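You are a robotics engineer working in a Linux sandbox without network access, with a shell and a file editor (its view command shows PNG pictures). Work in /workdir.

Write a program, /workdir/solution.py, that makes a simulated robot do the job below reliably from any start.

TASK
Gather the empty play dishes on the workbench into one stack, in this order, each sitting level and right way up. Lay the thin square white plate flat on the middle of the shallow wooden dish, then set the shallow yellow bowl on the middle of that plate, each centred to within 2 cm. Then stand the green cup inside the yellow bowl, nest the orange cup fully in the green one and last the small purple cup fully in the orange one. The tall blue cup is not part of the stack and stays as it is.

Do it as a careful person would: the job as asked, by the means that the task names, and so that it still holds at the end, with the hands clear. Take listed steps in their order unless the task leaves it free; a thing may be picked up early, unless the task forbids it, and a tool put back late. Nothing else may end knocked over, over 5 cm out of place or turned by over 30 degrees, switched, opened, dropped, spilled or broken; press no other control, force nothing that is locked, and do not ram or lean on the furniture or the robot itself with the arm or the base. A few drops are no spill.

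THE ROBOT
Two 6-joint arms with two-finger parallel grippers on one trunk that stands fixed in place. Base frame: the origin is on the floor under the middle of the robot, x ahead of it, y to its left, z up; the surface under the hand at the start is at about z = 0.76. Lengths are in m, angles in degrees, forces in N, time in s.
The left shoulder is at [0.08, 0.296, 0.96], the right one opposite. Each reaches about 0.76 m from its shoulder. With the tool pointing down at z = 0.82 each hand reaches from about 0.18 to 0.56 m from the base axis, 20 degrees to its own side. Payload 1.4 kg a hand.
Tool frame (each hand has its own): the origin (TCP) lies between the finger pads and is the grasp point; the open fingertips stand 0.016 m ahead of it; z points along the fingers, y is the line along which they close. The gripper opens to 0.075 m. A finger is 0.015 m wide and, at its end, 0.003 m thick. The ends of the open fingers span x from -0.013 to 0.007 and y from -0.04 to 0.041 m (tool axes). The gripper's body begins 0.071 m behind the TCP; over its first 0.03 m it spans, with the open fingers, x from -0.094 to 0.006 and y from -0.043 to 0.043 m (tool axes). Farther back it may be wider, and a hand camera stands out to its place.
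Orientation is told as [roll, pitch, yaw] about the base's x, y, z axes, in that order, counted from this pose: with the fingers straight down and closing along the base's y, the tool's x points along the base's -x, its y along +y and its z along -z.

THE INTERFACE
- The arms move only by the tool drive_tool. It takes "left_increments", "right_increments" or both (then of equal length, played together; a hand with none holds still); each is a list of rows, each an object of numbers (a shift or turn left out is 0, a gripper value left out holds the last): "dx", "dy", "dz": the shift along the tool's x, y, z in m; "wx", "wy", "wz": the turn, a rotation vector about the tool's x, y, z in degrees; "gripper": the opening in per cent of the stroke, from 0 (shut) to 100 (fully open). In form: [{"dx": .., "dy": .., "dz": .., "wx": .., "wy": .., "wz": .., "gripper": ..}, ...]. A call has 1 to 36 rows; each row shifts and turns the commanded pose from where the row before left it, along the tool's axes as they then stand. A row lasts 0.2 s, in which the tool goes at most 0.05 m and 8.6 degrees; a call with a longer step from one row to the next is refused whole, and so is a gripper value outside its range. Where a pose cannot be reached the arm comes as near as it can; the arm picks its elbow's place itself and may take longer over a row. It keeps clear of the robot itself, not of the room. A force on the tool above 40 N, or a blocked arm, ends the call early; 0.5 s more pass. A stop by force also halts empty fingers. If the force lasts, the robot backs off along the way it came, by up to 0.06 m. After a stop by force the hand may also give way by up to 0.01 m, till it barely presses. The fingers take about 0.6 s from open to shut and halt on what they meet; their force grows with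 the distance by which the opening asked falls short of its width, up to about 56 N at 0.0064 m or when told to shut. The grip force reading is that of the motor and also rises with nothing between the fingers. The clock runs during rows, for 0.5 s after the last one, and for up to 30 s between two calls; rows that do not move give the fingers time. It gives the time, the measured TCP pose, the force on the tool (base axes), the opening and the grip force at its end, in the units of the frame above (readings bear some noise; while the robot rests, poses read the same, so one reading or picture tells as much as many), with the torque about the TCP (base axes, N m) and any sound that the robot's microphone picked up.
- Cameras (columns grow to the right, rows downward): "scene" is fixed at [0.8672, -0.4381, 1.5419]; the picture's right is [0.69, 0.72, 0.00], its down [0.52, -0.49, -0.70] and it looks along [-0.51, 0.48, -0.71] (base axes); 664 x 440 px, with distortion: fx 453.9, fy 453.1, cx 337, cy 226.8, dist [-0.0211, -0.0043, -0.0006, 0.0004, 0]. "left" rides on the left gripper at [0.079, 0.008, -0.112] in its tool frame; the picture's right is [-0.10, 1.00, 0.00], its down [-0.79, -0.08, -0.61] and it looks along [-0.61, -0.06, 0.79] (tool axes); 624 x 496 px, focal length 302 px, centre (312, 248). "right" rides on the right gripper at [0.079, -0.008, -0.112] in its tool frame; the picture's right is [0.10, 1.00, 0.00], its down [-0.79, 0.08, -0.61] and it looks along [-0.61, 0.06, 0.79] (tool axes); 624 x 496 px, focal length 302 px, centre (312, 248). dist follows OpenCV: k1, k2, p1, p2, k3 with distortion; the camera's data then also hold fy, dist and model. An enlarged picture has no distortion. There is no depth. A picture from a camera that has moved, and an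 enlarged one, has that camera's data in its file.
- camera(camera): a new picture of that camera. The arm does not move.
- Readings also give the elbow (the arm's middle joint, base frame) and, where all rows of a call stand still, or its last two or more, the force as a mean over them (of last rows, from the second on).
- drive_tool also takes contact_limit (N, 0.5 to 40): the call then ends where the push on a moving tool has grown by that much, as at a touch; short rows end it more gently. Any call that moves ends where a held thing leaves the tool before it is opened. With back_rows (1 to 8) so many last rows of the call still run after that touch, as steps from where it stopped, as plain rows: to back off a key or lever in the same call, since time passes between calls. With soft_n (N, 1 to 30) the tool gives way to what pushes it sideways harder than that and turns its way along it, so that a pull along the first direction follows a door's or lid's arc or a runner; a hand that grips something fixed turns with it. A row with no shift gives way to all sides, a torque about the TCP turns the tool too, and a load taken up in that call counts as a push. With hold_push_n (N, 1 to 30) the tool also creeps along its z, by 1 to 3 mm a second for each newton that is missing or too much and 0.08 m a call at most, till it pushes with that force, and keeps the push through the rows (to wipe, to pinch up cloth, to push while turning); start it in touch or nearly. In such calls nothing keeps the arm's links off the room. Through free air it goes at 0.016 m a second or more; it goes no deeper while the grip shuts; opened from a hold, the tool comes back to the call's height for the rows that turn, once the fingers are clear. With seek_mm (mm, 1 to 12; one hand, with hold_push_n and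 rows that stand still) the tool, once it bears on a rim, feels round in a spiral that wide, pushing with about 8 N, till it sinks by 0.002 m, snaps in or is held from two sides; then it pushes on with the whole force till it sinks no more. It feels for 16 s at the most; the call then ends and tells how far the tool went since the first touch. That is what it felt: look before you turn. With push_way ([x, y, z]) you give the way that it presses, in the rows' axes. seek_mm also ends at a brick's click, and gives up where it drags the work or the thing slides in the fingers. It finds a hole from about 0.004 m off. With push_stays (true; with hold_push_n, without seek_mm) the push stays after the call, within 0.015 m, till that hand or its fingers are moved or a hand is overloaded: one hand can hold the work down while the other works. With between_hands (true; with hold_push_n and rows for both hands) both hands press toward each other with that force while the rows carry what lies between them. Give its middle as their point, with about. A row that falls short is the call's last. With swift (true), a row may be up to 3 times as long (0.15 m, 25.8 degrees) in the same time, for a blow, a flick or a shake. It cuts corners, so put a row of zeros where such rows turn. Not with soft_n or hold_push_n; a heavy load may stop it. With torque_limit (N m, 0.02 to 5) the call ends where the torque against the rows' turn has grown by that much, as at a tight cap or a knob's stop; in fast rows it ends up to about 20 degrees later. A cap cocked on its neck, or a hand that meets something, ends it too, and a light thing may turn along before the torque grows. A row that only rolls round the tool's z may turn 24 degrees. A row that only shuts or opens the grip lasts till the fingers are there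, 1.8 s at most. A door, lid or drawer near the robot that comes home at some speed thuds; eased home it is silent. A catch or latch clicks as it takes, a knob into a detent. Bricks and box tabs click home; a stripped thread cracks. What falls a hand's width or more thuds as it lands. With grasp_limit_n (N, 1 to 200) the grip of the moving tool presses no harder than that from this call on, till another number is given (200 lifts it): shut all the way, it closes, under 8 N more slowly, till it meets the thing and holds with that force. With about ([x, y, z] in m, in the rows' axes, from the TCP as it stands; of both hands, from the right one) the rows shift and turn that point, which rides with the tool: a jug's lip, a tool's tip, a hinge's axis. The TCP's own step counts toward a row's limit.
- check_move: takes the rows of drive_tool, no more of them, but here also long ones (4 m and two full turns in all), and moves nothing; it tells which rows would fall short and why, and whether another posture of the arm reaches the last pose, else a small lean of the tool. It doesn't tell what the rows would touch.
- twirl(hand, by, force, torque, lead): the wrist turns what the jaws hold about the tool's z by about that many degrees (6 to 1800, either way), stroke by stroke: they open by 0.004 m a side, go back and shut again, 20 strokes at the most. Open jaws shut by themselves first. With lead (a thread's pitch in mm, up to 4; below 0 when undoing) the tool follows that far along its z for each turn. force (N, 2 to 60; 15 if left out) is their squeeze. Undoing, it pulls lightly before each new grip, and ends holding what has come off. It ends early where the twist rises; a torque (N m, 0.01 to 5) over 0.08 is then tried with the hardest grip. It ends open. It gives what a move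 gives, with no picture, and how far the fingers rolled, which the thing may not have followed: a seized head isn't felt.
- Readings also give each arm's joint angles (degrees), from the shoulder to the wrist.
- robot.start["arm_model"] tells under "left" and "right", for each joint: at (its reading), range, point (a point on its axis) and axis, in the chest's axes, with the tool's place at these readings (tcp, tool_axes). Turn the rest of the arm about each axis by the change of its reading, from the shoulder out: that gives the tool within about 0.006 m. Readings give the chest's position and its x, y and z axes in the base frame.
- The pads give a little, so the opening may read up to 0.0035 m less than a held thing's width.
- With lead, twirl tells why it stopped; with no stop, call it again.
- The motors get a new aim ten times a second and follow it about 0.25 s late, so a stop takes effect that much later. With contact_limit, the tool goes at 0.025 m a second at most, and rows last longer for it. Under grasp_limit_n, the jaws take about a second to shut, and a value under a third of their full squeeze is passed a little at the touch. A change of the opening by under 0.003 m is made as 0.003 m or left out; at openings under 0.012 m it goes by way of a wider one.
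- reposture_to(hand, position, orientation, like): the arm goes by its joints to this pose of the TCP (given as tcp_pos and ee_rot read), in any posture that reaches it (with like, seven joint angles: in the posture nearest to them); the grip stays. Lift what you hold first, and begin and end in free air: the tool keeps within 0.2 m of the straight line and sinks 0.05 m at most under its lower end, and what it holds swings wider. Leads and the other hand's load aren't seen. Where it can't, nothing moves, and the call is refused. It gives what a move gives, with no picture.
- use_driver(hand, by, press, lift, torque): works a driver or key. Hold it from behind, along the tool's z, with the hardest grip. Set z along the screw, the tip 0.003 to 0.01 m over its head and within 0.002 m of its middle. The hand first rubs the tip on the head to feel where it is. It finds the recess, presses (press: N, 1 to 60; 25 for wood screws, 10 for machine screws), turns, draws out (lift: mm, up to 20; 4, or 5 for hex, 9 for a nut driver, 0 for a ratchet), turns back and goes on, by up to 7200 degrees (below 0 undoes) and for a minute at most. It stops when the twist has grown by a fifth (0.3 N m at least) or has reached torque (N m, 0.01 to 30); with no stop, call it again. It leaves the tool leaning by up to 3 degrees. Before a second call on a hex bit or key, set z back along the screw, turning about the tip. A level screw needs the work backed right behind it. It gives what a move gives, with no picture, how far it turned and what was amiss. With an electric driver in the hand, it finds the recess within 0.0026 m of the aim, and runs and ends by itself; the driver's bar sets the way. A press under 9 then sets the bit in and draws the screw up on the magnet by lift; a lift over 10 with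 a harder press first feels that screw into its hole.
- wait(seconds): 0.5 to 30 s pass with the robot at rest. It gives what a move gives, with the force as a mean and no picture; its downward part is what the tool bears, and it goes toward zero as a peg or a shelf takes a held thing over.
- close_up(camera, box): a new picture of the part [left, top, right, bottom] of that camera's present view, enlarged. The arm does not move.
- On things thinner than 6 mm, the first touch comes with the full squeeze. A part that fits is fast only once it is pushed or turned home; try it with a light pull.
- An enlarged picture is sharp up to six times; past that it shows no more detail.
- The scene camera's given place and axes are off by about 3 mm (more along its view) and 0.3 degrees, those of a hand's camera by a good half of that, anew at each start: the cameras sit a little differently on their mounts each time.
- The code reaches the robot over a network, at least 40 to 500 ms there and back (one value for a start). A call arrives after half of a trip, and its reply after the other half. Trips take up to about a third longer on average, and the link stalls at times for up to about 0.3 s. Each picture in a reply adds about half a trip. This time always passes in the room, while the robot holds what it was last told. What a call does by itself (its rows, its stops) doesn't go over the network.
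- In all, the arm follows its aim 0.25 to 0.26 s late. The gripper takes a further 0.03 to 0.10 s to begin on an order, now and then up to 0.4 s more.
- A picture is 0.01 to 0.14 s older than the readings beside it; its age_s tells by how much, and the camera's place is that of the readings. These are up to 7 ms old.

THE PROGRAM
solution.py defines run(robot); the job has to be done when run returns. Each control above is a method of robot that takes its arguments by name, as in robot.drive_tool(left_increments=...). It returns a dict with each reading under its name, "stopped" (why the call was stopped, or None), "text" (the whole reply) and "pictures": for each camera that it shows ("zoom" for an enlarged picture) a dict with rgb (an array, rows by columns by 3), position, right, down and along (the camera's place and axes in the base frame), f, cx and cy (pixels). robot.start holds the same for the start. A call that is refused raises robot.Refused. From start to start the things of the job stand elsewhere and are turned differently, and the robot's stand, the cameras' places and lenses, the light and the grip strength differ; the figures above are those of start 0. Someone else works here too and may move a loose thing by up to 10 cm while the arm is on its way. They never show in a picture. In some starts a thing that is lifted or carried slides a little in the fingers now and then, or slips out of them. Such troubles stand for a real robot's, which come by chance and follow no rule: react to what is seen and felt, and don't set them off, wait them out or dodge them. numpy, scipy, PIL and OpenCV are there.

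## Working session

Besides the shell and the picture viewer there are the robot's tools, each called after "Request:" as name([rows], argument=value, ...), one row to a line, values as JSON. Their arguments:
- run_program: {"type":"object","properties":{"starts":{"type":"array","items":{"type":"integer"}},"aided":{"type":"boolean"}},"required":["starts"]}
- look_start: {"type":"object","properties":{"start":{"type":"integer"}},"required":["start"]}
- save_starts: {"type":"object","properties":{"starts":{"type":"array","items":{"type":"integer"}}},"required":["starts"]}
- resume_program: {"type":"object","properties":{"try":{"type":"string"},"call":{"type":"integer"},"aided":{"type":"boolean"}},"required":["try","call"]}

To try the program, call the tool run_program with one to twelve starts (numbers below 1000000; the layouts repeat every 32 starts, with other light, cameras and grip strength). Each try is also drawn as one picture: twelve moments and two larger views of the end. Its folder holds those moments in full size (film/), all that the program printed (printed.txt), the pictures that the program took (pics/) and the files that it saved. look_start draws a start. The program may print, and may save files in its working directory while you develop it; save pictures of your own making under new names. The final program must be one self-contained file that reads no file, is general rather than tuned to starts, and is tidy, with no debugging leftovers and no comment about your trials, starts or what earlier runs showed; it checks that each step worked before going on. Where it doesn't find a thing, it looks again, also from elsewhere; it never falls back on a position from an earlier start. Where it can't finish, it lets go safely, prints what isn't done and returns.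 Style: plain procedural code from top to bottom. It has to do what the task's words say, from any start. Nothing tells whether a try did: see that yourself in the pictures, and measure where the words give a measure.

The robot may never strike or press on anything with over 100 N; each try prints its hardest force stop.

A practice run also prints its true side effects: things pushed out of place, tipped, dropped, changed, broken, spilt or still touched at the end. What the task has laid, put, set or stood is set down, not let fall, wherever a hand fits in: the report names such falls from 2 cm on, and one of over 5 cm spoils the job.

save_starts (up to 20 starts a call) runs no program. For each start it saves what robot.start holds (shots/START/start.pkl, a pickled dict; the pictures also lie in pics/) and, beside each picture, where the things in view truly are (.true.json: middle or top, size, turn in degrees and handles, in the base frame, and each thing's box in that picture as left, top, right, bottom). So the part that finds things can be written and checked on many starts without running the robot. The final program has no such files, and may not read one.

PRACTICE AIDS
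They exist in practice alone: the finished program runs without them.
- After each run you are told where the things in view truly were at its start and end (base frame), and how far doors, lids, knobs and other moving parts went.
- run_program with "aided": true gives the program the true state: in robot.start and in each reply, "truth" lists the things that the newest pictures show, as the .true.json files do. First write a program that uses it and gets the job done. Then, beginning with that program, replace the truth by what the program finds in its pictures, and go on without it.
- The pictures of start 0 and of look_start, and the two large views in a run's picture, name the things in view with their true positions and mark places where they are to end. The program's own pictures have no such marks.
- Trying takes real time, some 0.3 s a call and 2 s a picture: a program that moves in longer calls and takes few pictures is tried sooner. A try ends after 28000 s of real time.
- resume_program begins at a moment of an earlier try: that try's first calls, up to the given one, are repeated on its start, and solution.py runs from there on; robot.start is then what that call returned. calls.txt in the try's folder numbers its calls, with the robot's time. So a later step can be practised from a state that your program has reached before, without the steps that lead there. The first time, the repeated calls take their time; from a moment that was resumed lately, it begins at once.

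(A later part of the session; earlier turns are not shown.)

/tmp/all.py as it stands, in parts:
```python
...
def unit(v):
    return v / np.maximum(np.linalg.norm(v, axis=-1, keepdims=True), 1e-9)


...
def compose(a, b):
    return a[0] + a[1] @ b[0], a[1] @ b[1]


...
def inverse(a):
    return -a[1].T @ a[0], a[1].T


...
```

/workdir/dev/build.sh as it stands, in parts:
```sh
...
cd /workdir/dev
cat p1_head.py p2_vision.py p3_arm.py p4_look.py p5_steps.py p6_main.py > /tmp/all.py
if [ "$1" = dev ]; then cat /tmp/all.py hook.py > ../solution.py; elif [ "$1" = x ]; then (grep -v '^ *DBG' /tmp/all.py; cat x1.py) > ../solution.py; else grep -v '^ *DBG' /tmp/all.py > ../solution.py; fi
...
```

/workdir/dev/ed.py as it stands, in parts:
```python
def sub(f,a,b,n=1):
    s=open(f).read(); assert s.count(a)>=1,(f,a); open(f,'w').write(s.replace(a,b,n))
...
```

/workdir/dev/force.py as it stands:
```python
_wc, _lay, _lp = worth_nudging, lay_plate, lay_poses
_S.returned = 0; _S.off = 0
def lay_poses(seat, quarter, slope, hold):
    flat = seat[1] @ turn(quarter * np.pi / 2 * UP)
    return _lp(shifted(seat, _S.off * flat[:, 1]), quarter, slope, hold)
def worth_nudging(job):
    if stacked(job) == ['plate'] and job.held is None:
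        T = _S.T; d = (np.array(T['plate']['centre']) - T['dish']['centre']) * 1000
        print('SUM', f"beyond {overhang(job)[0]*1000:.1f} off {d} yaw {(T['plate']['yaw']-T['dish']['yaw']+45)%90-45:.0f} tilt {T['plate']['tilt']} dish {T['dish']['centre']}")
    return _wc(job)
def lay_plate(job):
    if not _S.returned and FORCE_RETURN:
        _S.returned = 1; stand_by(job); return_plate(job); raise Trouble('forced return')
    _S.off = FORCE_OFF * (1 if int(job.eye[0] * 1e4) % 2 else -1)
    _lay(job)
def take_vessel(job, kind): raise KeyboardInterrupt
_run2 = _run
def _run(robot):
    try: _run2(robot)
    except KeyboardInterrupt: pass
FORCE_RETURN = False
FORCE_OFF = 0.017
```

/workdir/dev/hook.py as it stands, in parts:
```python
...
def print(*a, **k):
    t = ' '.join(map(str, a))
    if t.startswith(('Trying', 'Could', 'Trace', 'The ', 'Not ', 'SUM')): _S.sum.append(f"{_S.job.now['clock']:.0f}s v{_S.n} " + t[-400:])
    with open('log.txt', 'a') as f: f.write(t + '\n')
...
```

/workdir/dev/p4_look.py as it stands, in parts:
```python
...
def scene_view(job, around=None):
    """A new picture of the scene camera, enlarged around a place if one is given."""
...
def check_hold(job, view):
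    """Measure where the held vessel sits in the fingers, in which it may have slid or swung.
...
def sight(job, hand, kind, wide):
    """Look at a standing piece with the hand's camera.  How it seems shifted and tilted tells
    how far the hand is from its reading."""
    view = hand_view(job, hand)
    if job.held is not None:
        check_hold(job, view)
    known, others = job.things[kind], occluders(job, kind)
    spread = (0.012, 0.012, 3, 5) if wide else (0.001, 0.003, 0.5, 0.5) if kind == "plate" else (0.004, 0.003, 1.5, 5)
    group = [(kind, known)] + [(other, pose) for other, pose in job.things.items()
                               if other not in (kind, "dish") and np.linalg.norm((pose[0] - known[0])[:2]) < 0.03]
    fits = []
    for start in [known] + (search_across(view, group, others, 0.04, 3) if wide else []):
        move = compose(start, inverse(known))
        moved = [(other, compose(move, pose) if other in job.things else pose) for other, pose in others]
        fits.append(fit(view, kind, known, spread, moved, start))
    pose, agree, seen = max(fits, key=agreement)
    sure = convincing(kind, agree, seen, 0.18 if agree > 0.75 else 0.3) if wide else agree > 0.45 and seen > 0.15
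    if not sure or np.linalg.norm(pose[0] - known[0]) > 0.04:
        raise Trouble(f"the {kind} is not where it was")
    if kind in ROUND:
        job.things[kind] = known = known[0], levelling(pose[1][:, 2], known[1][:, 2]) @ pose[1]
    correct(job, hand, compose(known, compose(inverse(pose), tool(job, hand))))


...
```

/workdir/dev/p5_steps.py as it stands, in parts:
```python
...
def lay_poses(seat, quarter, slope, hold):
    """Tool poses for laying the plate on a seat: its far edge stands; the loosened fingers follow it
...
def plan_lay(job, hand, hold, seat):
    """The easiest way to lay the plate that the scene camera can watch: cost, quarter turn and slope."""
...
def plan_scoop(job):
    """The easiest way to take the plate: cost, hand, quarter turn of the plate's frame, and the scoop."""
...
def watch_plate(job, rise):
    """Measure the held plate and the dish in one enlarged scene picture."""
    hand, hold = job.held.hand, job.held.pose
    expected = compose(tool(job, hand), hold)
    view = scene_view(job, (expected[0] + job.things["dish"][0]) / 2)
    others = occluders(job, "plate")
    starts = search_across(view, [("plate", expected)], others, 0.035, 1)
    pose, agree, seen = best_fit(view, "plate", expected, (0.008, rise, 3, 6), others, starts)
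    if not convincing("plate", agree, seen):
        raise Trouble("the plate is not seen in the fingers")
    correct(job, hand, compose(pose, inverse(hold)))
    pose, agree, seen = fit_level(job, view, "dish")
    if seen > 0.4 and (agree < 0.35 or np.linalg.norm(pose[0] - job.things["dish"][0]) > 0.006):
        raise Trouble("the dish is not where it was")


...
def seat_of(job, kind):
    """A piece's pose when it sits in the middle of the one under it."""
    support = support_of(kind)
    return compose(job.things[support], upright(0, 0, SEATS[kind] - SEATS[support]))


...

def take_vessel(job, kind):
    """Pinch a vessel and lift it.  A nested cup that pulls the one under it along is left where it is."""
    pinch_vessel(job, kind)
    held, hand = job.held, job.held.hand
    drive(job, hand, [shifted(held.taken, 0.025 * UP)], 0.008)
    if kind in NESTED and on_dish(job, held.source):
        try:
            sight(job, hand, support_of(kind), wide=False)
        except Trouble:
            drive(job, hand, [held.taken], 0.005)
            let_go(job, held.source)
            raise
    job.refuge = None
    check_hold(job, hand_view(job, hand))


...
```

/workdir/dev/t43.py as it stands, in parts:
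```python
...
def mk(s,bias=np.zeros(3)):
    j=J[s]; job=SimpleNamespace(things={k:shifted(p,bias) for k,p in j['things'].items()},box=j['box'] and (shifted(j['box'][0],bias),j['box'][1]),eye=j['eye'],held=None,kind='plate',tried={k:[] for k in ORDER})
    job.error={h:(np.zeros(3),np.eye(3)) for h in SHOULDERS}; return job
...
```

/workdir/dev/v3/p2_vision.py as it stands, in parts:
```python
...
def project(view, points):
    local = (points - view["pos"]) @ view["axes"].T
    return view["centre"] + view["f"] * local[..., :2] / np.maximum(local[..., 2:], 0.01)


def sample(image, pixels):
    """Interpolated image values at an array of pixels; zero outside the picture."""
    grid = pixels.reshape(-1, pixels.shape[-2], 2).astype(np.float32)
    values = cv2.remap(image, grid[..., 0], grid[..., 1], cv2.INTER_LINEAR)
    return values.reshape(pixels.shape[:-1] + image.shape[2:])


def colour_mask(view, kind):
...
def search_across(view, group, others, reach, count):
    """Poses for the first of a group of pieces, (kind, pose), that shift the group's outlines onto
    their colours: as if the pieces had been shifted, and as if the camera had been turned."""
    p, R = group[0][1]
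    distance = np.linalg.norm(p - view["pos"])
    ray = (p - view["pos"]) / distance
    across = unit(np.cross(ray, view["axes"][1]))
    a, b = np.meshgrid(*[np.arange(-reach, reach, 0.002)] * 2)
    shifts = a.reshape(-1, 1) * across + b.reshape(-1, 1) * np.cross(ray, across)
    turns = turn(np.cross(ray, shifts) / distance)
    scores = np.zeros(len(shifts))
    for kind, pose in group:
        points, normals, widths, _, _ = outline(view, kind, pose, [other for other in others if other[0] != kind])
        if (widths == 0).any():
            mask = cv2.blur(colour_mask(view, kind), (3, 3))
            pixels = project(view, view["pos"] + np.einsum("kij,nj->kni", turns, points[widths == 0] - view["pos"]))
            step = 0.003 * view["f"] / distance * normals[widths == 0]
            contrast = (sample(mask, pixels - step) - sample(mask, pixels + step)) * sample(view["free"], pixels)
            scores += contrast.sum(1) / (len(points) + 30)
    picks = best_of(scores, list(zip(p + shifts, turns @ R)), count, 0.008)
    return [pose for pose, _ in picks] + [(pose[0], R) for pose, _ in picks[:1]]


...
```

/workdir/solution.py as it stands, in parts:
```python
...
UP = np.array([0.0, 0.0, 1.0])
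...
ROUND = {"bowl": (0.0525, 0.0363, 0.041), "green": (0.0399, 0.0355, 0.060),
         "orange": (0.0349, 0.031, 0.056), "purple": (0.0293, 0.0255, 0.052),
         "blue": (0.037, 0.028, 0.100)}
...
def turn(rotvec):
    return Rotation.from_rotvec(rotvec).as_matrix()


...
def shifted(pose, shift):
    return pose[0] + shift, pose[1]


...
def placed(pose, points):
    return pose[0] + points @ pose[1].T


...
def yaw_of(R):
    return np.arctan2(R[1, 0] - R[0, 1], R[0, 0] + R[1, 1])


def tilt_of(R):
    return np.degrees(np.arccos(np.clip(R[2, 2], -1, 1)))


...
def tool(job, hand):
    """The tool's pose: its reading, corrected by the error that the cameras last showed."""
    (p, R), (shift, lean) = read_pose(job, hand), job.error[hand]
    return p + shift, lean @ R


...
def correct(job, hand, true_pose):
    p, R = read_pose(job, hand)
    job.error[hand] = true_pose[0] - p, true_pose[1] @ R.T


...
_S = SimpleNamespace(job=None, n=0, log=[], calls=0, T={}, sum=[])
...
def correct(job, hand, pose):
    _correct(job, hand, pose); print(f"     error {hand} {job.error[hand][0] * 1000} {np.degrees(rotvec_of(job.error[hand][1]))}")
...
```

View /tmp/a.png

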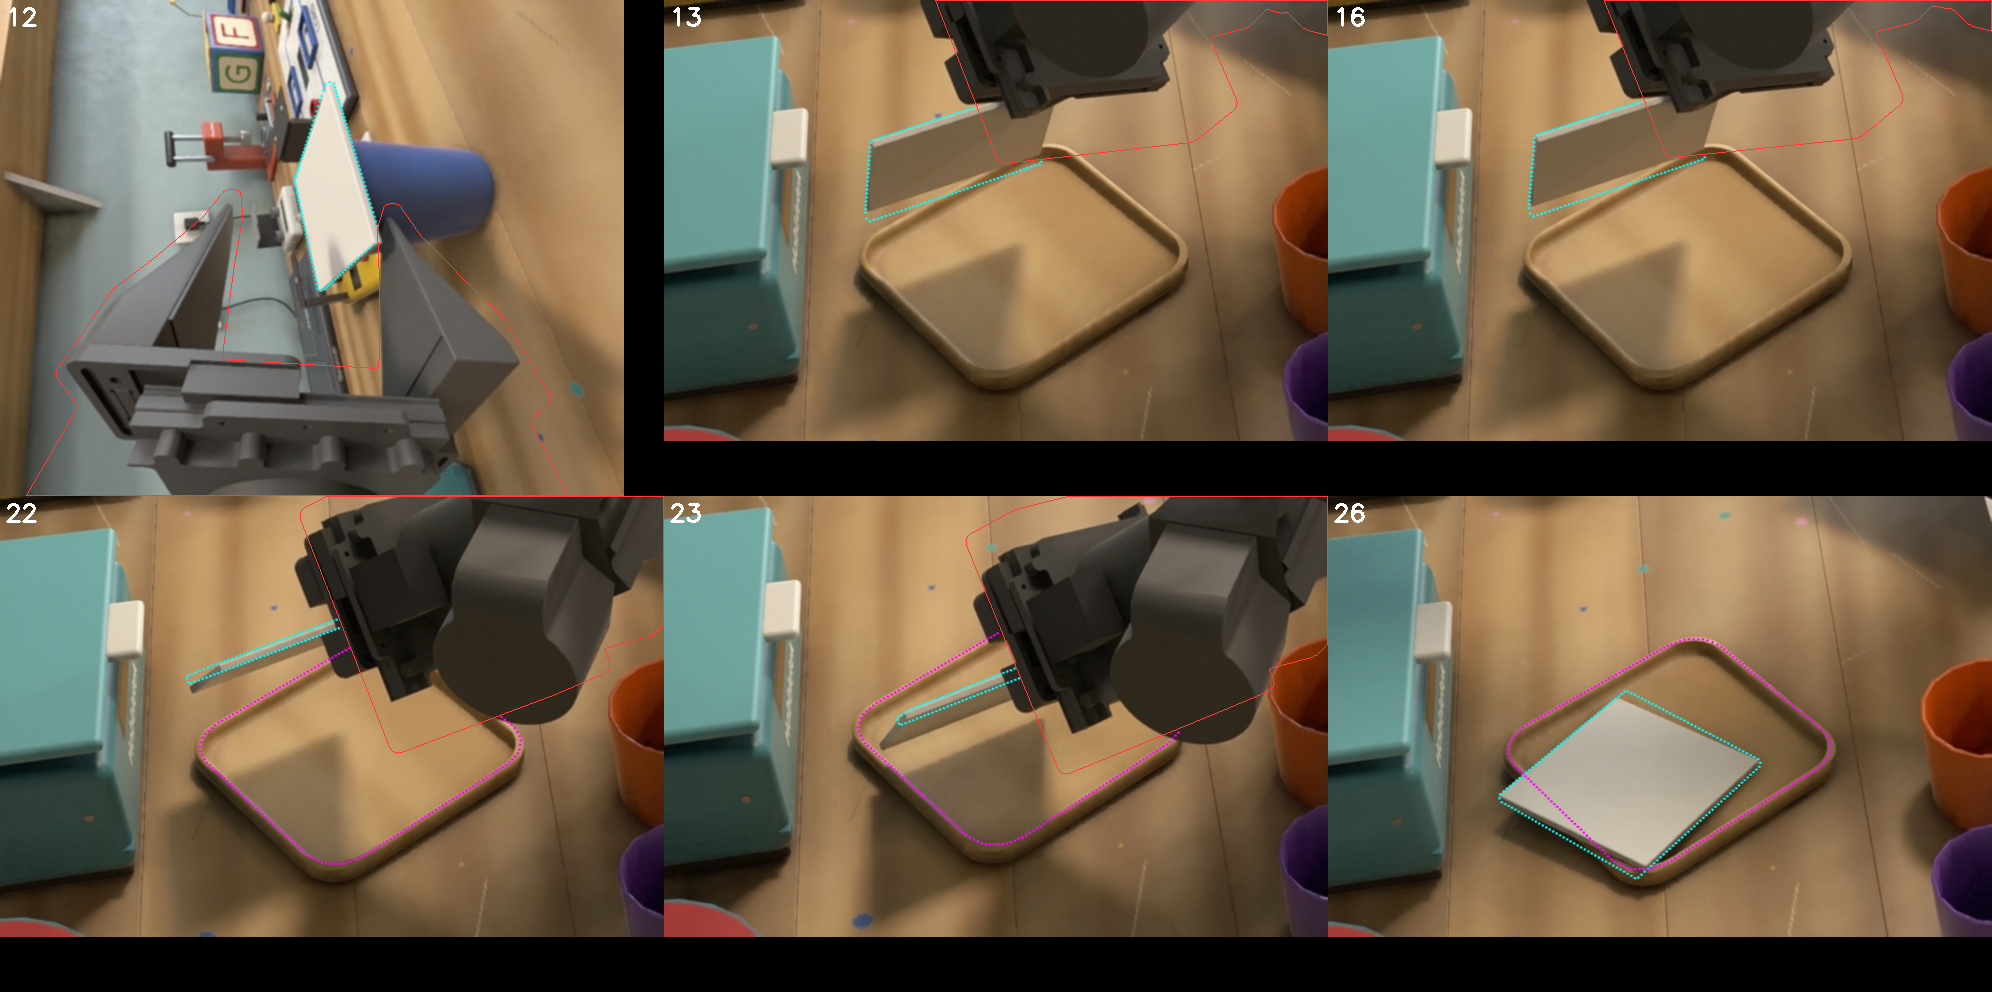

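```bash
cd /workdir/dev; cat > t46.py <<'EOF'
exec(open('/workdir/dev/t43.py').read().split("def one")[0])
def one(s):
    job=mk(s); c,hand,q,(under,clamped)=plan_scoop(job)[:4]
    job.things.pop('plate')
    hold=inverse(clamped); seat=seat_of(job,'plate'); plan=plan_lay(job,hand,hold,seat)
    poses=lay_poses(seat,*plan[1:],hold); plate=compose(poses[0],hold)
    return s,s%32,round(c,1),round(plan[0],1),hand,round(np.degrees(plan[2])),round(unit(job.eye-plate[0])@plate[1][:,2],2)
if __name__=='__main__':
    with Pool(2) as p: R=p.map(one,sorted(J))
    print(len(R))
    for r in sorted(R,key=lambda r:r[-1])[:22]: print(r)
EOF
time python3 t46.py
```

```text
135
(302, 14, np.float64(18.2), np.float64(10.2), 'right', 61, np.float64(-0.3))
(14, 14, np.float64(18.1), np.float64(10.1), 'right', 54, np.float64(-0.24))
(7, 7, np.float64(62.3), np.float64(54.0), 'right', 61, np.float64(-0.05))
(270, 14, np.float64(19.7), np.float64(11.5), 'right', 47, np.float64(-0.05))
(231, 7, np.float64(60.5), np.float64(52.2), 'right', 61, np.float64(0.02))
(243, 19, np.float64(9.2), np.float64(8.0), 'right', 40, np.float64(0.08))
(212, 20, np.float64(12.6), np.float64(6.2), 'right', 40, np.float64(0.13))
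(286, 30, np.float64(8.6), np.float64(7.0), 'left', 40, np.float64(0.13))
(236, 12, np.float64(6.0), np.float64(5.8), 'right', 40, np.float64(0.14))
(228, 4, np.float64(7.0), np.float64(5.8), 'left', 40, np.float64(0.15))
(222, 30, np.float64(7.2), np.float64(5.8), 'left', 40, np.float64(0.16))
(107, 11, np.float64(8.1), np.float64(5.5), 'right', 47, np.float64(0.17))
(282, 26, np.float64(4.5), np.float64(3.8), 'left', 47, np.float64(0.2))
(254, 30, np.float64(4.6), np.float64(3.2), 'left', 40, np.float64(0.21))
(206, 14, np.float64(12.3), np.float64(4.4), 'right', 47, np.float64(0.22))
(30, 30, np.float64(4.3), np.float64(2.9), 'left', 40, np.float64(0.23))
(260, 4, np.float64(5.7), np.float64(4.5), 'left', 40, np.float64(0.24))
(204, 12, np.float64(4.2), np.float64(4.0), 'right', 40, np.float64(0.26))
(273, 17, np.float64(3.8), np.float64(2.6), 'left', 47, np.float64(0.26))
(257, 1, np.float64(14.5), np.float64(8.1), 'right', 40, np.float64(0.29))
(283, 27, np.float64(3.5), np.float64(2.3), 'left', 47, np.float64(0.29))
(305, 17, np.float64(6.0), np.float64(4.3), 'right', 54, np.float64(0.29))
real	0m37.036s
user	1m12.734s
sys	0m0.075s
```

```bash
cd /workdir/dev; cat > /tmp/e.py <<'EOF'
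from ed import *
sub('p4_look.py','''    if job.held is not None:
        check_hold(job, view)''','''    if job.held is not None and job.held.kind in ROUND:
        check_hold(job, view)''')
sub('p2_vision.py','''        if (widths == 0).any():
            mask = cv2.blur(colour_mask(view, kind), (3, 3))
            pixels = project(view, view["pos"] + np.einsum("kij,nj->kni", turns, points[widths == 0] - view["pos"]))
            step = 0.003 * view["f"] / distance * normals[widths == 0]
            contrast = (sample(mask, pixels - step) - sample(mask, pixels + step)) * sample(view["free"], pixels)
            scores += contrast.sum(1) / (len(points) + 30)
''','''        used = (widths == 0) | (kind == "dish")
        if used.any():
            pixels = project(view, view["pos"] + np.einsum("kij,nj->kni", turns, points[used] - view["pos"]))
            step = 0.003 * view["f"] / distance * normals[used]
            image = np.log(view["image"].sum(2) + 0.08) if kind == "dish" else colour_mask(view, kind)
            inner, on, outer = (sample(cv2.blur(image, (3, 3)), pixels + k * step) for k in (-1, 0, 1))
            contrast = np.clip(2 * on - inner - outer, -0.1, 0.3) if kind == "dish" else inner - outer
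            scores += (contrast * sample(view["free"], pixels)).sum(1) / (len(points) + 30)
''')
sub('p5_steps.py','''    """Measure the held plate and the dish in one enlarged scene picture."""
    hand, hold = job.held.hand, job.held.pose
    expected = compose(tool(job, hand), hold)
''','''    """Measure the held plate and the dish in one enlarged scene picture; rise is the doubt about the
    plate's height.  If the plate turns its edge or its shaded side to that camera, the hand's looks at the dish."""
    hand, hold = job.held.hand, job.held.pose
    expected = compose(tool(job, hand), hold)
    if unit(job.eye - expected[0]) @ expected[1][:, 2] < FACING:
        sight(job, hand, "dish", wide=rise > 0.002)
        if rise < 0.002:
            correct(job, hand, shifted(tool(job, hand), (expected[0] - compose(tool(job, hand), hold)[0]) * UP))
        return
''')
EOF
PYTHONPATH=. python3 /tmp/e.py
python3 - <<'EOF'
s=open('/workdir/dev/force.py').read()
s=s.replace('FORCE_OFF = 0.017','FORCE_OFF = 0.0\nFACING = 2')
s=s.replace("def take_vessel","""_lpd = let_plate_down
def let_plate_down(job, poses):
    scene_view(job); T = _S.T; e = compose(tool(job, job.held.hand), job.held.pose)
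    d = np.array(T['plate']['centre']) - T['dish']['centre'] - (placed(e, 0.002 * UP) - job.things['dish'][0] - 0.006 * UP)
    F = turn(yaw_of(e[1]) * UP); side = np.sign(inverse(job.held.pose)[0][1])
    print('SUM', f"stood err {d @ F * [1, side, 1] * 1000} tilt {T['plate']['tilt']} / {tilt_of(e[1]):.0f}")
    _lpd(job, poses)
def take_vessel""")
open('/workdir/dev/force.py','w').write(s)
EOF
./build.sh dev; cat force.py >> ../solution.py
```

```text
1719 ../solution.py
```

Request:
run_program(starts=[302,270,231,243,286,228], aided=true)

```text
start 302: the program ran to its end; ended at 76 s after 50 calls; force stops 0; side effects: none; picture: runs/061_start302/film.png
truly, at the start (base frame, m): art tile middle [0.212, -0.566, 0.862], turned 45.0 degrees; coin dish middle [0.395, -0.344, 0.766], turned 77.0 degrees; bubble trough middle [0.585, -0.199, 0.781], turned -36.0 degrees; big nesting cup middle [0.492, -0.035, 0.79], turned -26.0 degrees; bubble cup top [0.585, -0.199, 0.764], turned -36.0 degrees; middle nesting cup middle [0.318, -0.198, 0.788], turned 3.0 degrees; nest cup top [0.492, -0.035, 0.764], turned -26.0 degrees; small nesting cup middle [0.401, -0.136, 0.786], turned -73.0 degrees; nest cup top [0.318, -0.198, 0.764], turned 3.0 degrees; plastic cup middle [0.212, -0.566, 0.81], turned 45.0 degrees; cell tester test button middle [0.29, -0.643, 0.789], slid to -0.0 (shut 0.0, open 0.003); rechargeable cell middle [0.214, -0.701, 0.791], turned -135.0 degrees; cell tester contact flap middle [0.347, -0.7, 0.84], turned to -0.0 degrees (shut 0.0, open 115.0); rechargeable cell middle [0.243, -0.731, 0.791], turned -135.0 degrees; cell tester middle [0.318, -0.672, 0.798], turned -135.0 degrees; disc polisher crank middle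 [0.442, -0.562, 0.822], turned to 0.0 degrees (shut 0.0, open 360.0)
truly, at the end (base frame, m): art tile middle [0.394, -0.352, 0.766], turned 80.0 degrees; coin dish middle [0.395, -0.344, 0.766], turned 77.0 degrees; bubble trough middle [0.585, -0.199, 0.781], turned -36.0 degrees; big nesting cup middle [0.492, -0.035, 0.79], turned -26.0 degrees; bubble cup top [0.585, -0.199, 0.764], turned -36.0 degrees; middle nesting cup middle [0.318, -0.198, 0.788], turned 3.0 degrees; nest cup top [0.492, -0.035, 0.764], turned -26.0 degrees; small nesting cup middle [0.401, -0.136, 0.786], turned -73.0 degrees; nest cup top [0.318, -0.198, 0.764], turned 3.0 degrees; plastic cup middle [0.212, -0.566, 0.81], turned 45.0 degrees; disc polisher crank middle [0.442, -0.562, 0.822], turned to 0.0 degrees (shut 0.0, open 360.0); cell tester contact flap middle [0.347, -0.7, 0.84], turned to -0.0 degrees (shut 0.0, open 115.0); cell tester test button middle [0.29, -0.643, 0.789], slid to -0.0 (shut 0.0, open 0.003); disc polisher lid middle [0.511, -0.488, 0.849], turned to -0.0 degrees (shut 0.0, open 100.0); cell tester middle [0.318, -0.672, 0.798], turned -135.0 degrees; rechargeable cell middle [0.214, -0.701, 0.791], turned -135.0 degrees
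truly, parts that move: cell tester test button slides from 0 (shut) to 3 (open) mm: -0 at the start, -0 to -0 on the way, -0 at the end; cell tester contact flap turns from 0 (shut) to 115 (open) degrees: -0 at the start, -0 to -0 on the way, -0 at the end; disc polisher crank turns from 0 (shut) to 360 (open) degrees: 0 at the start, 0 to 0 on the way, 0 at the end; disc polisher lid turns from 0 (shut) to 100 (open) degrees: -0 at the start, -0 to -0 on the way, -0 at the end; orange bench drawer slides from 0 (shut) to 400 (open) mm: 0 at the start, 0 to 0 on the way, 0 at the end
54s v16 SUM stood err [-0.6 -0.1  0.6] tilt 60 / 61
76s v18 SUM beyond -6.3 off [-1. -8.  0.] yaw 3 tilt 0 dish [0.395, -0.344, 0.766]

start 270: the program ran to its end; ended at 88 s after 58 calls; force stops 0; side effects: none; picture: runs/061_start270/film.png
truly, at the start (base frame, m): art tile middle [0.212, -0.566, 0.862], turned 45.0 degrees; coin dish middle [0.395, -0.344, 0.766], turned 77.0 degrees; bubble trough middle [0.585, -0.199, 0.781], turned -36.0 degrees; big nesting cup middle [0.492, -0.035, 0.79], turned -26.0 degrees; bubble cup top [0.585, -0.199, 0.764], turned -36.0 degrees; middle nesting cup middle [0.318, -0.198, 0.788], turned 3.0 degrees; nest cup top [0.492, -0.035, 0.764], turned -26.0 degrees; small nesting cup middle [0.401, -0.136, 0.786], turned -73.0 degrees; nest cup top [0.318, -0.198, 0.764], turned 3.0 degrees; plastic cup middle [0.212, -0.566, 0.81], turned 45.0 degrees; cell tester test button middle [0.29, -0.643, 0.789], slid to -0.0 (shut 0.0, open 0.003); rechargeable cell middle [0.214, -0.701, 0.791], turned -135.0 degrees; cell tester contact flap middle [0.347, -0.7, 0.84], turned to -0.0 degrees (shut 0.0, open 115.0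); rechargeable cell middle [0.243, -0.731, 0.791], turned -135.0 degrees; cell tester middle [0.318, -0.672, 0.798], turned -135.0 degrees; rechargeable cell middle [0.273, -0.761, 0.791], turned -135.0 degrees
truly, at the end (base frame, m): art tile middle [0.396, -0.349, 0.766], turned 79.0 degrees; coin dish middle [0.395, -0.344, 0.766], turned 77.0 degrees; bubble trough middle [0.585, -0.199, 0.781], turned -36.0 degrees; big nesting cup middle [0.492, -0.035, 0.79], turned -26.0 degrees; bubble cup top [0.585, -0.199, 0.764], turned -36.0 degrees; middle nesting cup middle [0.318, -0.198, 0.788], turned 3.0 degrees; nest cup top [0.492, -0.035, 0.764], turned -26.0 degrees; small nesting cup middle [0.401, -0.136, 0.786], turned -73.0 degrees; plastic cup middle [0.212, -0.567, 0.81], turned 45.0 degrees; disc polisher crank middle [0.442, -0.562, 0.822], turned to 0.0 degrees (shut 0.0, open 360.0); cell tester contact flap middle [0.347, -0.7, 0.84], turned to -0.0 degrees (shut 0.0, open 115.0); cell tester test button middle [0.29, -0.643, 0.789], slid to -0.0 (shut 0.0, open 0.003); disc polisher lid middle [0.511, -0.488, 0.849], turned to -0.0 degrees (shut 0.0, open 100.0); cell tester middle [0.318, -0.672, 0.798], turned -135.0 degrees; rechargeable cell middle [0.214, -0.701, 0.791], turned -135.0 degrees; disc polisher middle [0.513, -0.491, 0.801], turned -135.0 degrees
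truly, parts that move: cell tester test button slides from 0 (shut) to 3 (open) mm: -0 at the start, -0 to -0 on the way, -0 at the end; cell tester contact flap turns from 0 (shut) to 115 (open) degrees: -0 at the start, -0 to -0 on the way, -0 at the end; disc polisher crank turns from 0 (shut) to 360 (open) degrees: 0 at the start, 0 to 0 on the way, 0 at the end; disc polisher lid turns from 0 (shut) to 100 (open) degrees: -0 at the start, -0 to -0 on the way, -0 at the end; orange bench drawer slides from 0 (shut) to 400 (open) mm: 0 at the start, 0 to 0 on the way, 0 at the end
66s v26 SUM stood err [-0.3  0.2  1.1] tilt 46 / 47
87s v28 SUM beyond -10.7 off [ 1. -5.  0.] yaw 2 tilt 0 dish [0.395, -0.344, 0.766]

start 231: the program ran to its end; ended at 84 s after 55 calls; force stops 0; side effects: none; picture: runs/061_start231/film.png
truly, at the start (base frame, m): art tile middle [0.5, -0.25, 0.862], turned 90.0 degrees; coin dish middle [0.46, -0.084, 0.766], turned 90.0 degrees; bubble trough middle [0.479, 0.067, 0.781], turned -67.0 degrees; big nesting cup middle [0.331, 0.151, 0.79], turned 25.0 degrees; bubble cup top [0.479, 0.067, 0.764], turned -67.0 degrees; middle nesting cup middle [0.315, -0.09, 0.788], turned 138.0 degrees; nest cup top [0.331, 0.151, 0.764], turned 25.0 degrees; small nesting cup middle [0.317, 0.033, 0.786], turned 2.0 degrees; nest cup top [0.315, -0.09, 0.764], turned 138.0 degrees; plastic cup middle [0.5, -0.25, 0.81], turned 90.0 degrees; rechargeable cell middle [0.597, -0.345, 0.791], turned -90.0 degrees; game disc middle [0.64, 0.066, 0.791], turned -90.0 degrees; disc stand middle [0.64, 0.066, 0.778], turned 90.0 degrees; circuit board contact flap middle [0.66, -0.452, 0.83], turned to -0.0 degrees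 (shut 0.0, open 115.0)
truly, at the end (base frame, m): art tile middle [0.455, -0.076, 0.766], turned 87.0 degrees; coin dish middle [0.46, -0.084, 0.766], turned 90.0 degrees; bubble trough middle [0.479, 0.067, 0.781], turned -67.0 degrees; big nesting cup middle [0.331, 0.151, 0.79], turned 25.0 degrees; bubble cup top [0.479, 0.067, 0.764], turned -67.0 degrees; middle nesting cup middle [0.315, -0.09, 0.788], turned 138.0 degrees; nest cup top [0.331, 0.151, 0.764], turned 25.0 degrees; small nesting cup middle [0.317, 0.033, 0.786], turned 2.0 degrees; nest cup top [0.315, -0.09, 0.764], turned 138.0 degrees; plastic cup middle [0.5, -0.25, 0.81], turned 90.0 degrees
truly, parts that move: circuit board contact flap turns from 0 (shut) to 115 (open) degrees: -0 at the start, -0 to -0 on the way, -0 at the end; cell tester test button slides from 0 (shut) to 3 (open) mm: -0 at the start, -0 to -0 on the way, -0 at the end; disc polisher crank turns from 0 (shut) to 360 (open) degrees: 0 at the start, 0 to 0 on the way, 0 at the end; cell tester contact flap turns from 0 (shut) to 115 (open) degrees: -0 at the start, -0 to -0 on the way, -0 at the end; disc polisher lid turns from 0 (shut) to 100 (open) degrees: -0 at the start, -0 to -0 on the way, -0 at the end
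60s v24 SUM stood err [2.3 4.6 4.2] tilt 62 / 61
84s v26 SUM beyond -6.0 off [-5.  8.  0.] yaw -3 tilt 0 dish [0.46, -0.084, 0.766]

start 243: the program ran to its end; ended at 79 s after 49 calls; force stops 0; side effects: none; picture: runs/061_start243/film.png
truly, at the start (base frame, m): art tile middle [0.55, -0.3, 0.862], turned 90.0 degrees; coin dish middle [0.525, 0.004, 0.766], turned -82.0 degrees; bubble trough middle [0.538, 0.164, 0.781], turned 34.0 degrees; big nesting cup middle [0.393, 0.215, 0.79], turned 45.0 degrees; bubble cup top [0.538, 0.164, 0.764], turned 34.0 degrees; middle nesting cup middle [0.386, -0.033, 0.788], turned -75.0 degrees; nest cup top [0.393, 0.215, 0.764], turned 45.0 degrees; small nesting cup middle [0.357, 0.079, 0.786], turned 174.0 degrees; nest cup top [0.386, -0.033, 0.764], turned -75.0 degrees; plastic cup middle [0.55, -0.3, 0.81], turned 90.0 degrees
truly, at the end (base frame, m): art tile middle [0.518, 0.006, 0.766], turned 93.0 degrees; coin dish middle [0.525, 0.004, 0.766], turned -82.0 degrees; bubble trough middle [0.538, 0.164, 0.781], turned 34.0 degrees; big nesting cup middle [0.393, 0.215, 0.79], turned 45.0 degrees; bubble cup top [0.538, 0.164, 0.764], turned 34.0 degrees; middle nesting cup middle [0.386, -0.033, 0.788], turned -75.0 degrees; nest cup top [0.393, 0.215, 0.764], turned 45.0 degrees; small nesting cup middle [0.357, 0.079, 0.786], turned 174.0 degrees; nest cup top [0.386, -0.033, 0.764], turned -75.0 degrees; plastic cup middle [0.55, -0.3, 0.81], turned 90.0 degrees
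truly, parts that move: cell tester test button slides from 0 (shut) to 3 (open) mm: -0 at the start, -0 to -0 on the way, -0 at the end; cell tester contact flap turns from 0 (shut) to 115 (open) degrees: -0 at the start, -0 to -0 on the way, -0 at the end; circuit board contact flap turns from 0 (shut) to 115 (open) degrees: -0 at the start, -0 to -0 on the way, -0 at the end; disc polisher lid turns from 0 (shut) to 100 (open) degrees: -0 at the start, -0 to -0 on the way, -0 at the end; disc polisher crank turns from 0 (shut) to 360 (open) degrees: 0 at the start, 0 to 0 on the way, 0 at the end
54s v16 SUM stood err [0.4 4.7 2.2] tilt 40 / 40
79s v18 SUM beyond -5.0 off [-7.  2.  0.] yaw -5 tilt 0 dish [0.525, 0.004, 0.766]

start 286: the program ran to its end; ended at 83 s after 48 calls; force stops 0; side effects: none; picture: runs/061_start286/film.png
truly, at the start (base frame, m): art tile middle [0.6, -0.25, 0.862], turned 90.0 degrees; coin dish middle [0.559, -0.088, 0.766], turned -3.0 degrees; bubble trough middle [0.599, 0.193, 0.781], turned -11.0 degrees; big nesting cup middle [0.488, 0.325, 0.79], turned 70.0 degrees; bubble cup top [0.599, 0.193, 0.764], turned -11.0 degrees; middle nesting cup middle [0.424, -0.091, 0.788], turned 80.0 degrees; nest cup top [0.488, 0.325, 0.764], turned 70.0 degrees; small nesting cup middle [0.414, 0.191, 0.786], turned 13.0 degrees; nest cup top [0.424, -0.091, 0.764], turned 80.0 degrees; plastic cup middle [0.6, -0.25, 0.81], turned 90.0 degrees
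truly, at the end (base frame, m): art tile middle [0.561, -0.092, 0.766], turned 94.0 degrees; coin dish middle [0.559, -0.088, 0.766], turned -3.0 degrees; bubble trough middle [0.599, 0.193, 0.781], turned -11.0 degrees; big nesting cup middle [0.488, 0.325, 0.79], turned 70.0 degrees; bubble cup top [0.599, 0.193, 0.764], turned -11.0 degrees; middle nesting cup middle [0.424, -0.091, 0.788], turned 80.0 degrees; nest cup top [0.488, 0.325, 0.764], turned 70.0 degrees; small nesting cup middle [0.414, 0.191, 0.786], turned 13.0 degrees; nest cup top [0.424, -0.091, 0.764], turned 80.0 degrees
truly, parts that move: disc polisher lid turns from 0 (shut) to 100 (open) degrees: -0 at the start, -0 to -0 on the way, -0 at the end; toy safe number button slides from 0 (shut) to 3 (open) mm: -0 at the start, -0 to -0 on the way, -0 at the end; cell tester test button slides from 0 (shut) to 3 (open) mm: -0 at the start, -0 to -0 on the way, -0 at the end; disc polisher crank turns from 0 (shut) to 360 (open) degrees: 0 at the start, 0 to 0 on the way, 0 at the end; cell tester contact flap turns from 0 (shut) to 115 (open) degrees: -0 at the start, -0 to -0 on the way, -0 at the end
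59s v16 SUM stood err [-1.3 -0.3  1.5] tilt 40 / 40
83s v18 SUM beyond -7.7 off [ 2. -4.  0.] yaw 7 tilt 0 dish [0.559, -0.088, 0.766]

start 228: the program ran to its end; ended at 88 s after 56 calls; force stops 0; side effects: none; picture: runs/061_start228/film.png
truly, at the start (base frame, m): art tile middle [0.55, -0.25, 0.862], turned 90.0 degrees; coin dish middle [0.572, -0.088, 0.766], turned 13.0 degrees; bubble trough middle [0.613, 0.167, 0.781], turned 9.0 degrees; big nesting cup middle [0.464, 0.353, 0.79], turned 98.0 degrees; bubble cup top [0.613, 0.167, 0.764], turned 9.0 degrees; middle nesting cup middle [0.411, -0.099, 0.788], turned -75.0 degrees; nest cup top [0.464, 0.353, 0.764], turned 98.0 degrees; small nesting cup middle [0.391, 0.126, 0.786], turned 161.0 degrees; nest cup top [0.411, -0.099, 0.764], turned -75.0 degrees; plastic cup middle [0.55, -0.25, 0.81], turned 90.0 degrees; rechargeable cell middle [0.647, -0.345, 0.791], turned -90.0 degrees
truly, at the end (base frame, m): art tile middle [0.568, -0.085, 0.766], turned 103.0 degrees; coin dish middle [0.572, -0.088, 0.766], turned 13.0 degrees; bubble trough middle [0.613, 0.167, 0.781], turned 9.0 degrees; big nesting cup middle [0.464, 0.353, 0.79], turned 98.0 degrees; bubble cup top [0.613, 0.167, 0.764], turned 9.0 degrees; middle nesting cup middle [0.411, -0.099, 0.788], turned -75.0 degrees; nest cup top [0.464, 0.353, 0.764], turned 98.0 degrees; small nesting cup middle [0.391, 0.126, 0.786], turned 161.0 degrees
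truly, parts that move: disc polisher lid turns from 0 (shut) to 100 (open) degrees: -0 at the start, -0 to -0 on the way, -0 at the end; counting coin bank reset button slides from 0 (shut) to 3 (open) mm: -0 at the start, -0 to -0 on the way, -0 at the end; disc polisher crank turns from 0 (shut) to 360 (open) degrees: 0 at the start, 0 to 0 on the way, 0 at the end; toy safe number button slides from 0 (shut) to 3 (open) mm: -0 at the start, -0 to -0 on the way, -0 at the end; cell tester test button slides from 0 (shut) to 3 (open) mm: -0 at the start, -0 to -0 on the way, -0 at the end; cell tester contact flap turns from 0 (shut) to 115 (open) degrees: -0 at the start, -0 to -0 on the way, -0 at the end
64s v16 SUM stood err [-2.9  6.7  2.4] tilt 40 / 40
88s v18 SUM beyond -11.8 off [-4.  3.  0.] yaw 0 tilt 0 dish [0.572, -0.088, 0.766]
```

```bash
cd /workdir/dev; for s in 302 270 231 243 286 228; do echo == $s; grep -E 'sight +dish' ../runs/061_start$s/log.txt | cut -c1-100; done; python3 show.py 061_start302 13 14 15; cp /tmp/a.png /tmp/b.png; python3 show.py 061_start228 13 14 15; python3 -c "
import cv2,numpy as np
a,b=cv2.imread('/tmp/a.png'),cv2.imread('/tmp/b.png'); cv2.imwrite('/tmp/a.png',cv2.resize(np.vstack([b,a]),None,fx=0.75,fy=0.75))"
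```

```text
== 302
  v013 sight      dish   a 0.35 s 0.99 dp [-0.  12.7  6.4] dr [-2.9  3.6 -4.9] | true [ 395. -344.  
  v013 sight      dish   a 0.77 s 0.98 dp [ 6.7 17.3 -1.2] dr [ 0.7  0.6 -2.8] | true [ 395. -344.  
  v013 sight      dish   a 0.77 s 0.98 dp [ 6.7 17.3 -1.1] dr [ 0.8  0.6 -2.8] | true [ 395. -344.  
  v013 sight      dish   a 0.32 s 0.98 dp [ 0.6 -1.9 -0.2] dr [-0.2  1.1 -3.1] | true [ 395. -344.  
  v013 sight      dish   a 0.77 s 0.98 dp [ 6.7 17.3 -1.2] dr [ 0.7  0.6 -2.8] | true [ 395. -344.  
  v014 sight      dish   a 0.74 s 0.99 dp [ 0.2 -0.1 -1.2] dr [ 0.6 -0.2  0.6] | true [ 395. -344.  
  v015 sight      dish   a 0.72 s 0.95 dp [ 0.2 -2.2  4.6] dr [-0.1  0.  -0.4] | true [ 395. -344.  
== 270
  v023 sight      dish   a 0.52 s 0.92 dp [-1.9 16.5  3.7] dr [-1.   3.6 -3.6] | true [ 395. -344.  
  v023 sight      dish   a 0.83 s 1.00 dp [ 5.  15.6 -5.4] dr [ 1.7  0.3 -1.6] | true [ 395. -344.  
  v023 sight      dish   a 0.53 s 0.92 dp [-2.4 17.   4.4] dr [-0.8  3.8 -3.5] | true [ 395. -344.  
  v023 sight      dish   a 0.84 s 1.00 dp [ 5.  15.6 -5.4] dr [ 1.7  0.3 -1.6] | true [ 395. -344.  
  v023 sight      dish   a 0.83 s 1.00 dp [ 5.  15.6 -5.4] dr [ 1.7  0.3 -1.6] | true [ 395. -344.  
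  v024 sight      dish   a 0.79 s 0.99 dp [-0.6  0.7  0.6] dr [ 0.5 -0.3  0.4] | true [ 395. -344.  
  v025 sight      dish   a 0.80 s 0.93 dp [ 0.5 -1.8  3.6] dr [-0.6 -0.3 -1. ] | true [ 395. -344.  
== 231
  v021 sight      dish   a 0.59 s 0.44 dp [0.8 2.3 1.1] dr [ 0.4 -0.3 -0.3] | true [460. -84. 766.] 
  v021 sight      dish   a 0.60 s 0.43 dp [-0.8  2.2  1.5] dr [ 0.1 -0.3 -0.3] | true [460. -84. 766
  v021 sight      dish   a 0.46 s 0.50 dp [ -2.  -12.8  12.1] dr [-0.7  0.2 -0.7] | true [460. -84. 
  v021 sight      dish   a 0.36 s 0.49 dp [-8.3  1.1 19.3] dr [ 5.5 -0.1 -0.4] | true [460. -84. 766
  v021 sight      dish   a 0.60 s 0.43 dp [-0.8  2.2  1.5] dr [ 0.1 -0.3 -0.3] | true [460. -84. 766
  v022 sight      dish   a 0.64 s 0.59 dp [-0.7 -0.5  1.9] dr [-1.  -2.4 -1. ] | true [460. -84. 766
  v023 sight      dish   a 0.55 s 0.68 dp [-0.7 -0.7 -2.8] dr [-0.2  0.7  0.2] | true [460. -84. 766
== 243
  v013 sight      dish   a 0.01 s 0.72 dp [0.5 0.1 0.5] dr [ 0.  0. -0.] | true [525.   4. 766.] til
  v013 sight      dish   a 0.57 s 0.83 dp [ 4.5 14.6 18.5] dr [ 4.1 -2.3 -3.3] | true [525.   4. 766
  v013 sight      dish   a 0.61 s 0.82 dp [ 5.7 18.2 15.4] dr [ 5.2 -0.6 -2. ] | true [525.   4. 766
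  v013 sight      dish   a 0.17 s 0.85 dp [ 2.6 -0.3 18.2] dr [ 1.9 -0.5 -2.7] | true [525.   4. 766
  v013 sight      dish   a 0.57 s 0.83 dp [ 4.5 14.6 18.5] dr [ 4.1 -2.3 -3.3] | true [525.   4. 766
  v014 sight      dish   a 0.52 s 0.82 dp [-1.6  0.8  1. ] dr [ 0.5 -0.3  0.1] | true [525.   4. 766
  v015 sight      dish   a 0.49 s 0.91 dp [ 0.5 -0.8  1.4] dr [-0.2  0.3 -0.3] | true [525.   4. 766
== 286
  v013 sight      dish   a 0.47 s 0.54 dp [-2.9  1.9 -3.1] dr [ 4.7 -3.2 -0.5] | true [559. -88. 766
  v013 sight      dish   a 0.54 s 0.55 dp [ 1.4  0.9 -6.3] dr [ 1.2 -1.8 -0.8] | true [559. -88. 766
  v013 sight      dish   a 0.29 s 0.61 dp [ 5.7 12.2 -3.9] dr [ 5.2 -3.6  8.6] | true [559. -88. 766
  v013 sight      dish   a 0.33 s 0.60 dp [ 6.3  6.4 35.7] dr [ 0.6 -0.1 -2.6] | true [559. -88. 766
  v013 sight      dish   a 0.53 s 0.55 dp [ 1.4  0.9 -6.3] dr [ 1.2 -1.8 -0.8] | true [559. -88. 766
  v014 sight      dish   a 0.63 s 0.70 dp [ 1.3 -1.4 -0.8] dr [-1.   1.1 -0.2] | true [559. -88. 766
  v015 sight      dish   a 0.64 s 0.77 dp [-0.6 -2.1  2.1] dr [ 0.7 -0.1  2. ] | true [559. -88. 766
== 228
  v013 sight      dish   a 0.81 s 1.00 dp [-4.1 10.  -1.4] dr [ 0.  -0.8  0.6] | true [572. -88. 766
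  v013 sight      dish   a 0.81 s 1.00 dp [-4.1 10.  -1.4] dr [ 0.  -0.8  0.6] | true [572. -88. 766
  v013 sight      dish   a 0.44 s 1.00 dp [-4.8 22.4 16. ] dr [ 8.1 -1.5  2.9] | true [572. -88. 766
  v013 sight      dish   a 0.81 s 1.00 dp [-4.1 10.  -1.4] dr [ 0.  -0.8  0.6] | true [572. -88. 766
  v013 sight      dish   a 0.81 s 1.00 dp [-4.1 10.  -1.4] dr [ 0.  -0.8  0.6] | true [572. -88. 766
  v014 sight      dish   a 0.82 s 0.99 dp [-2.1 -1.7  0.1] dr [0.3 0.  0. ] | true [572. -88. 766.] 
  v015 sight      dish   a 0.81 s 0.96 dp [ 0.2 -0.2  3.4] dr [-0.3 -0.1 -0.1] | true [572. -88. 766
```

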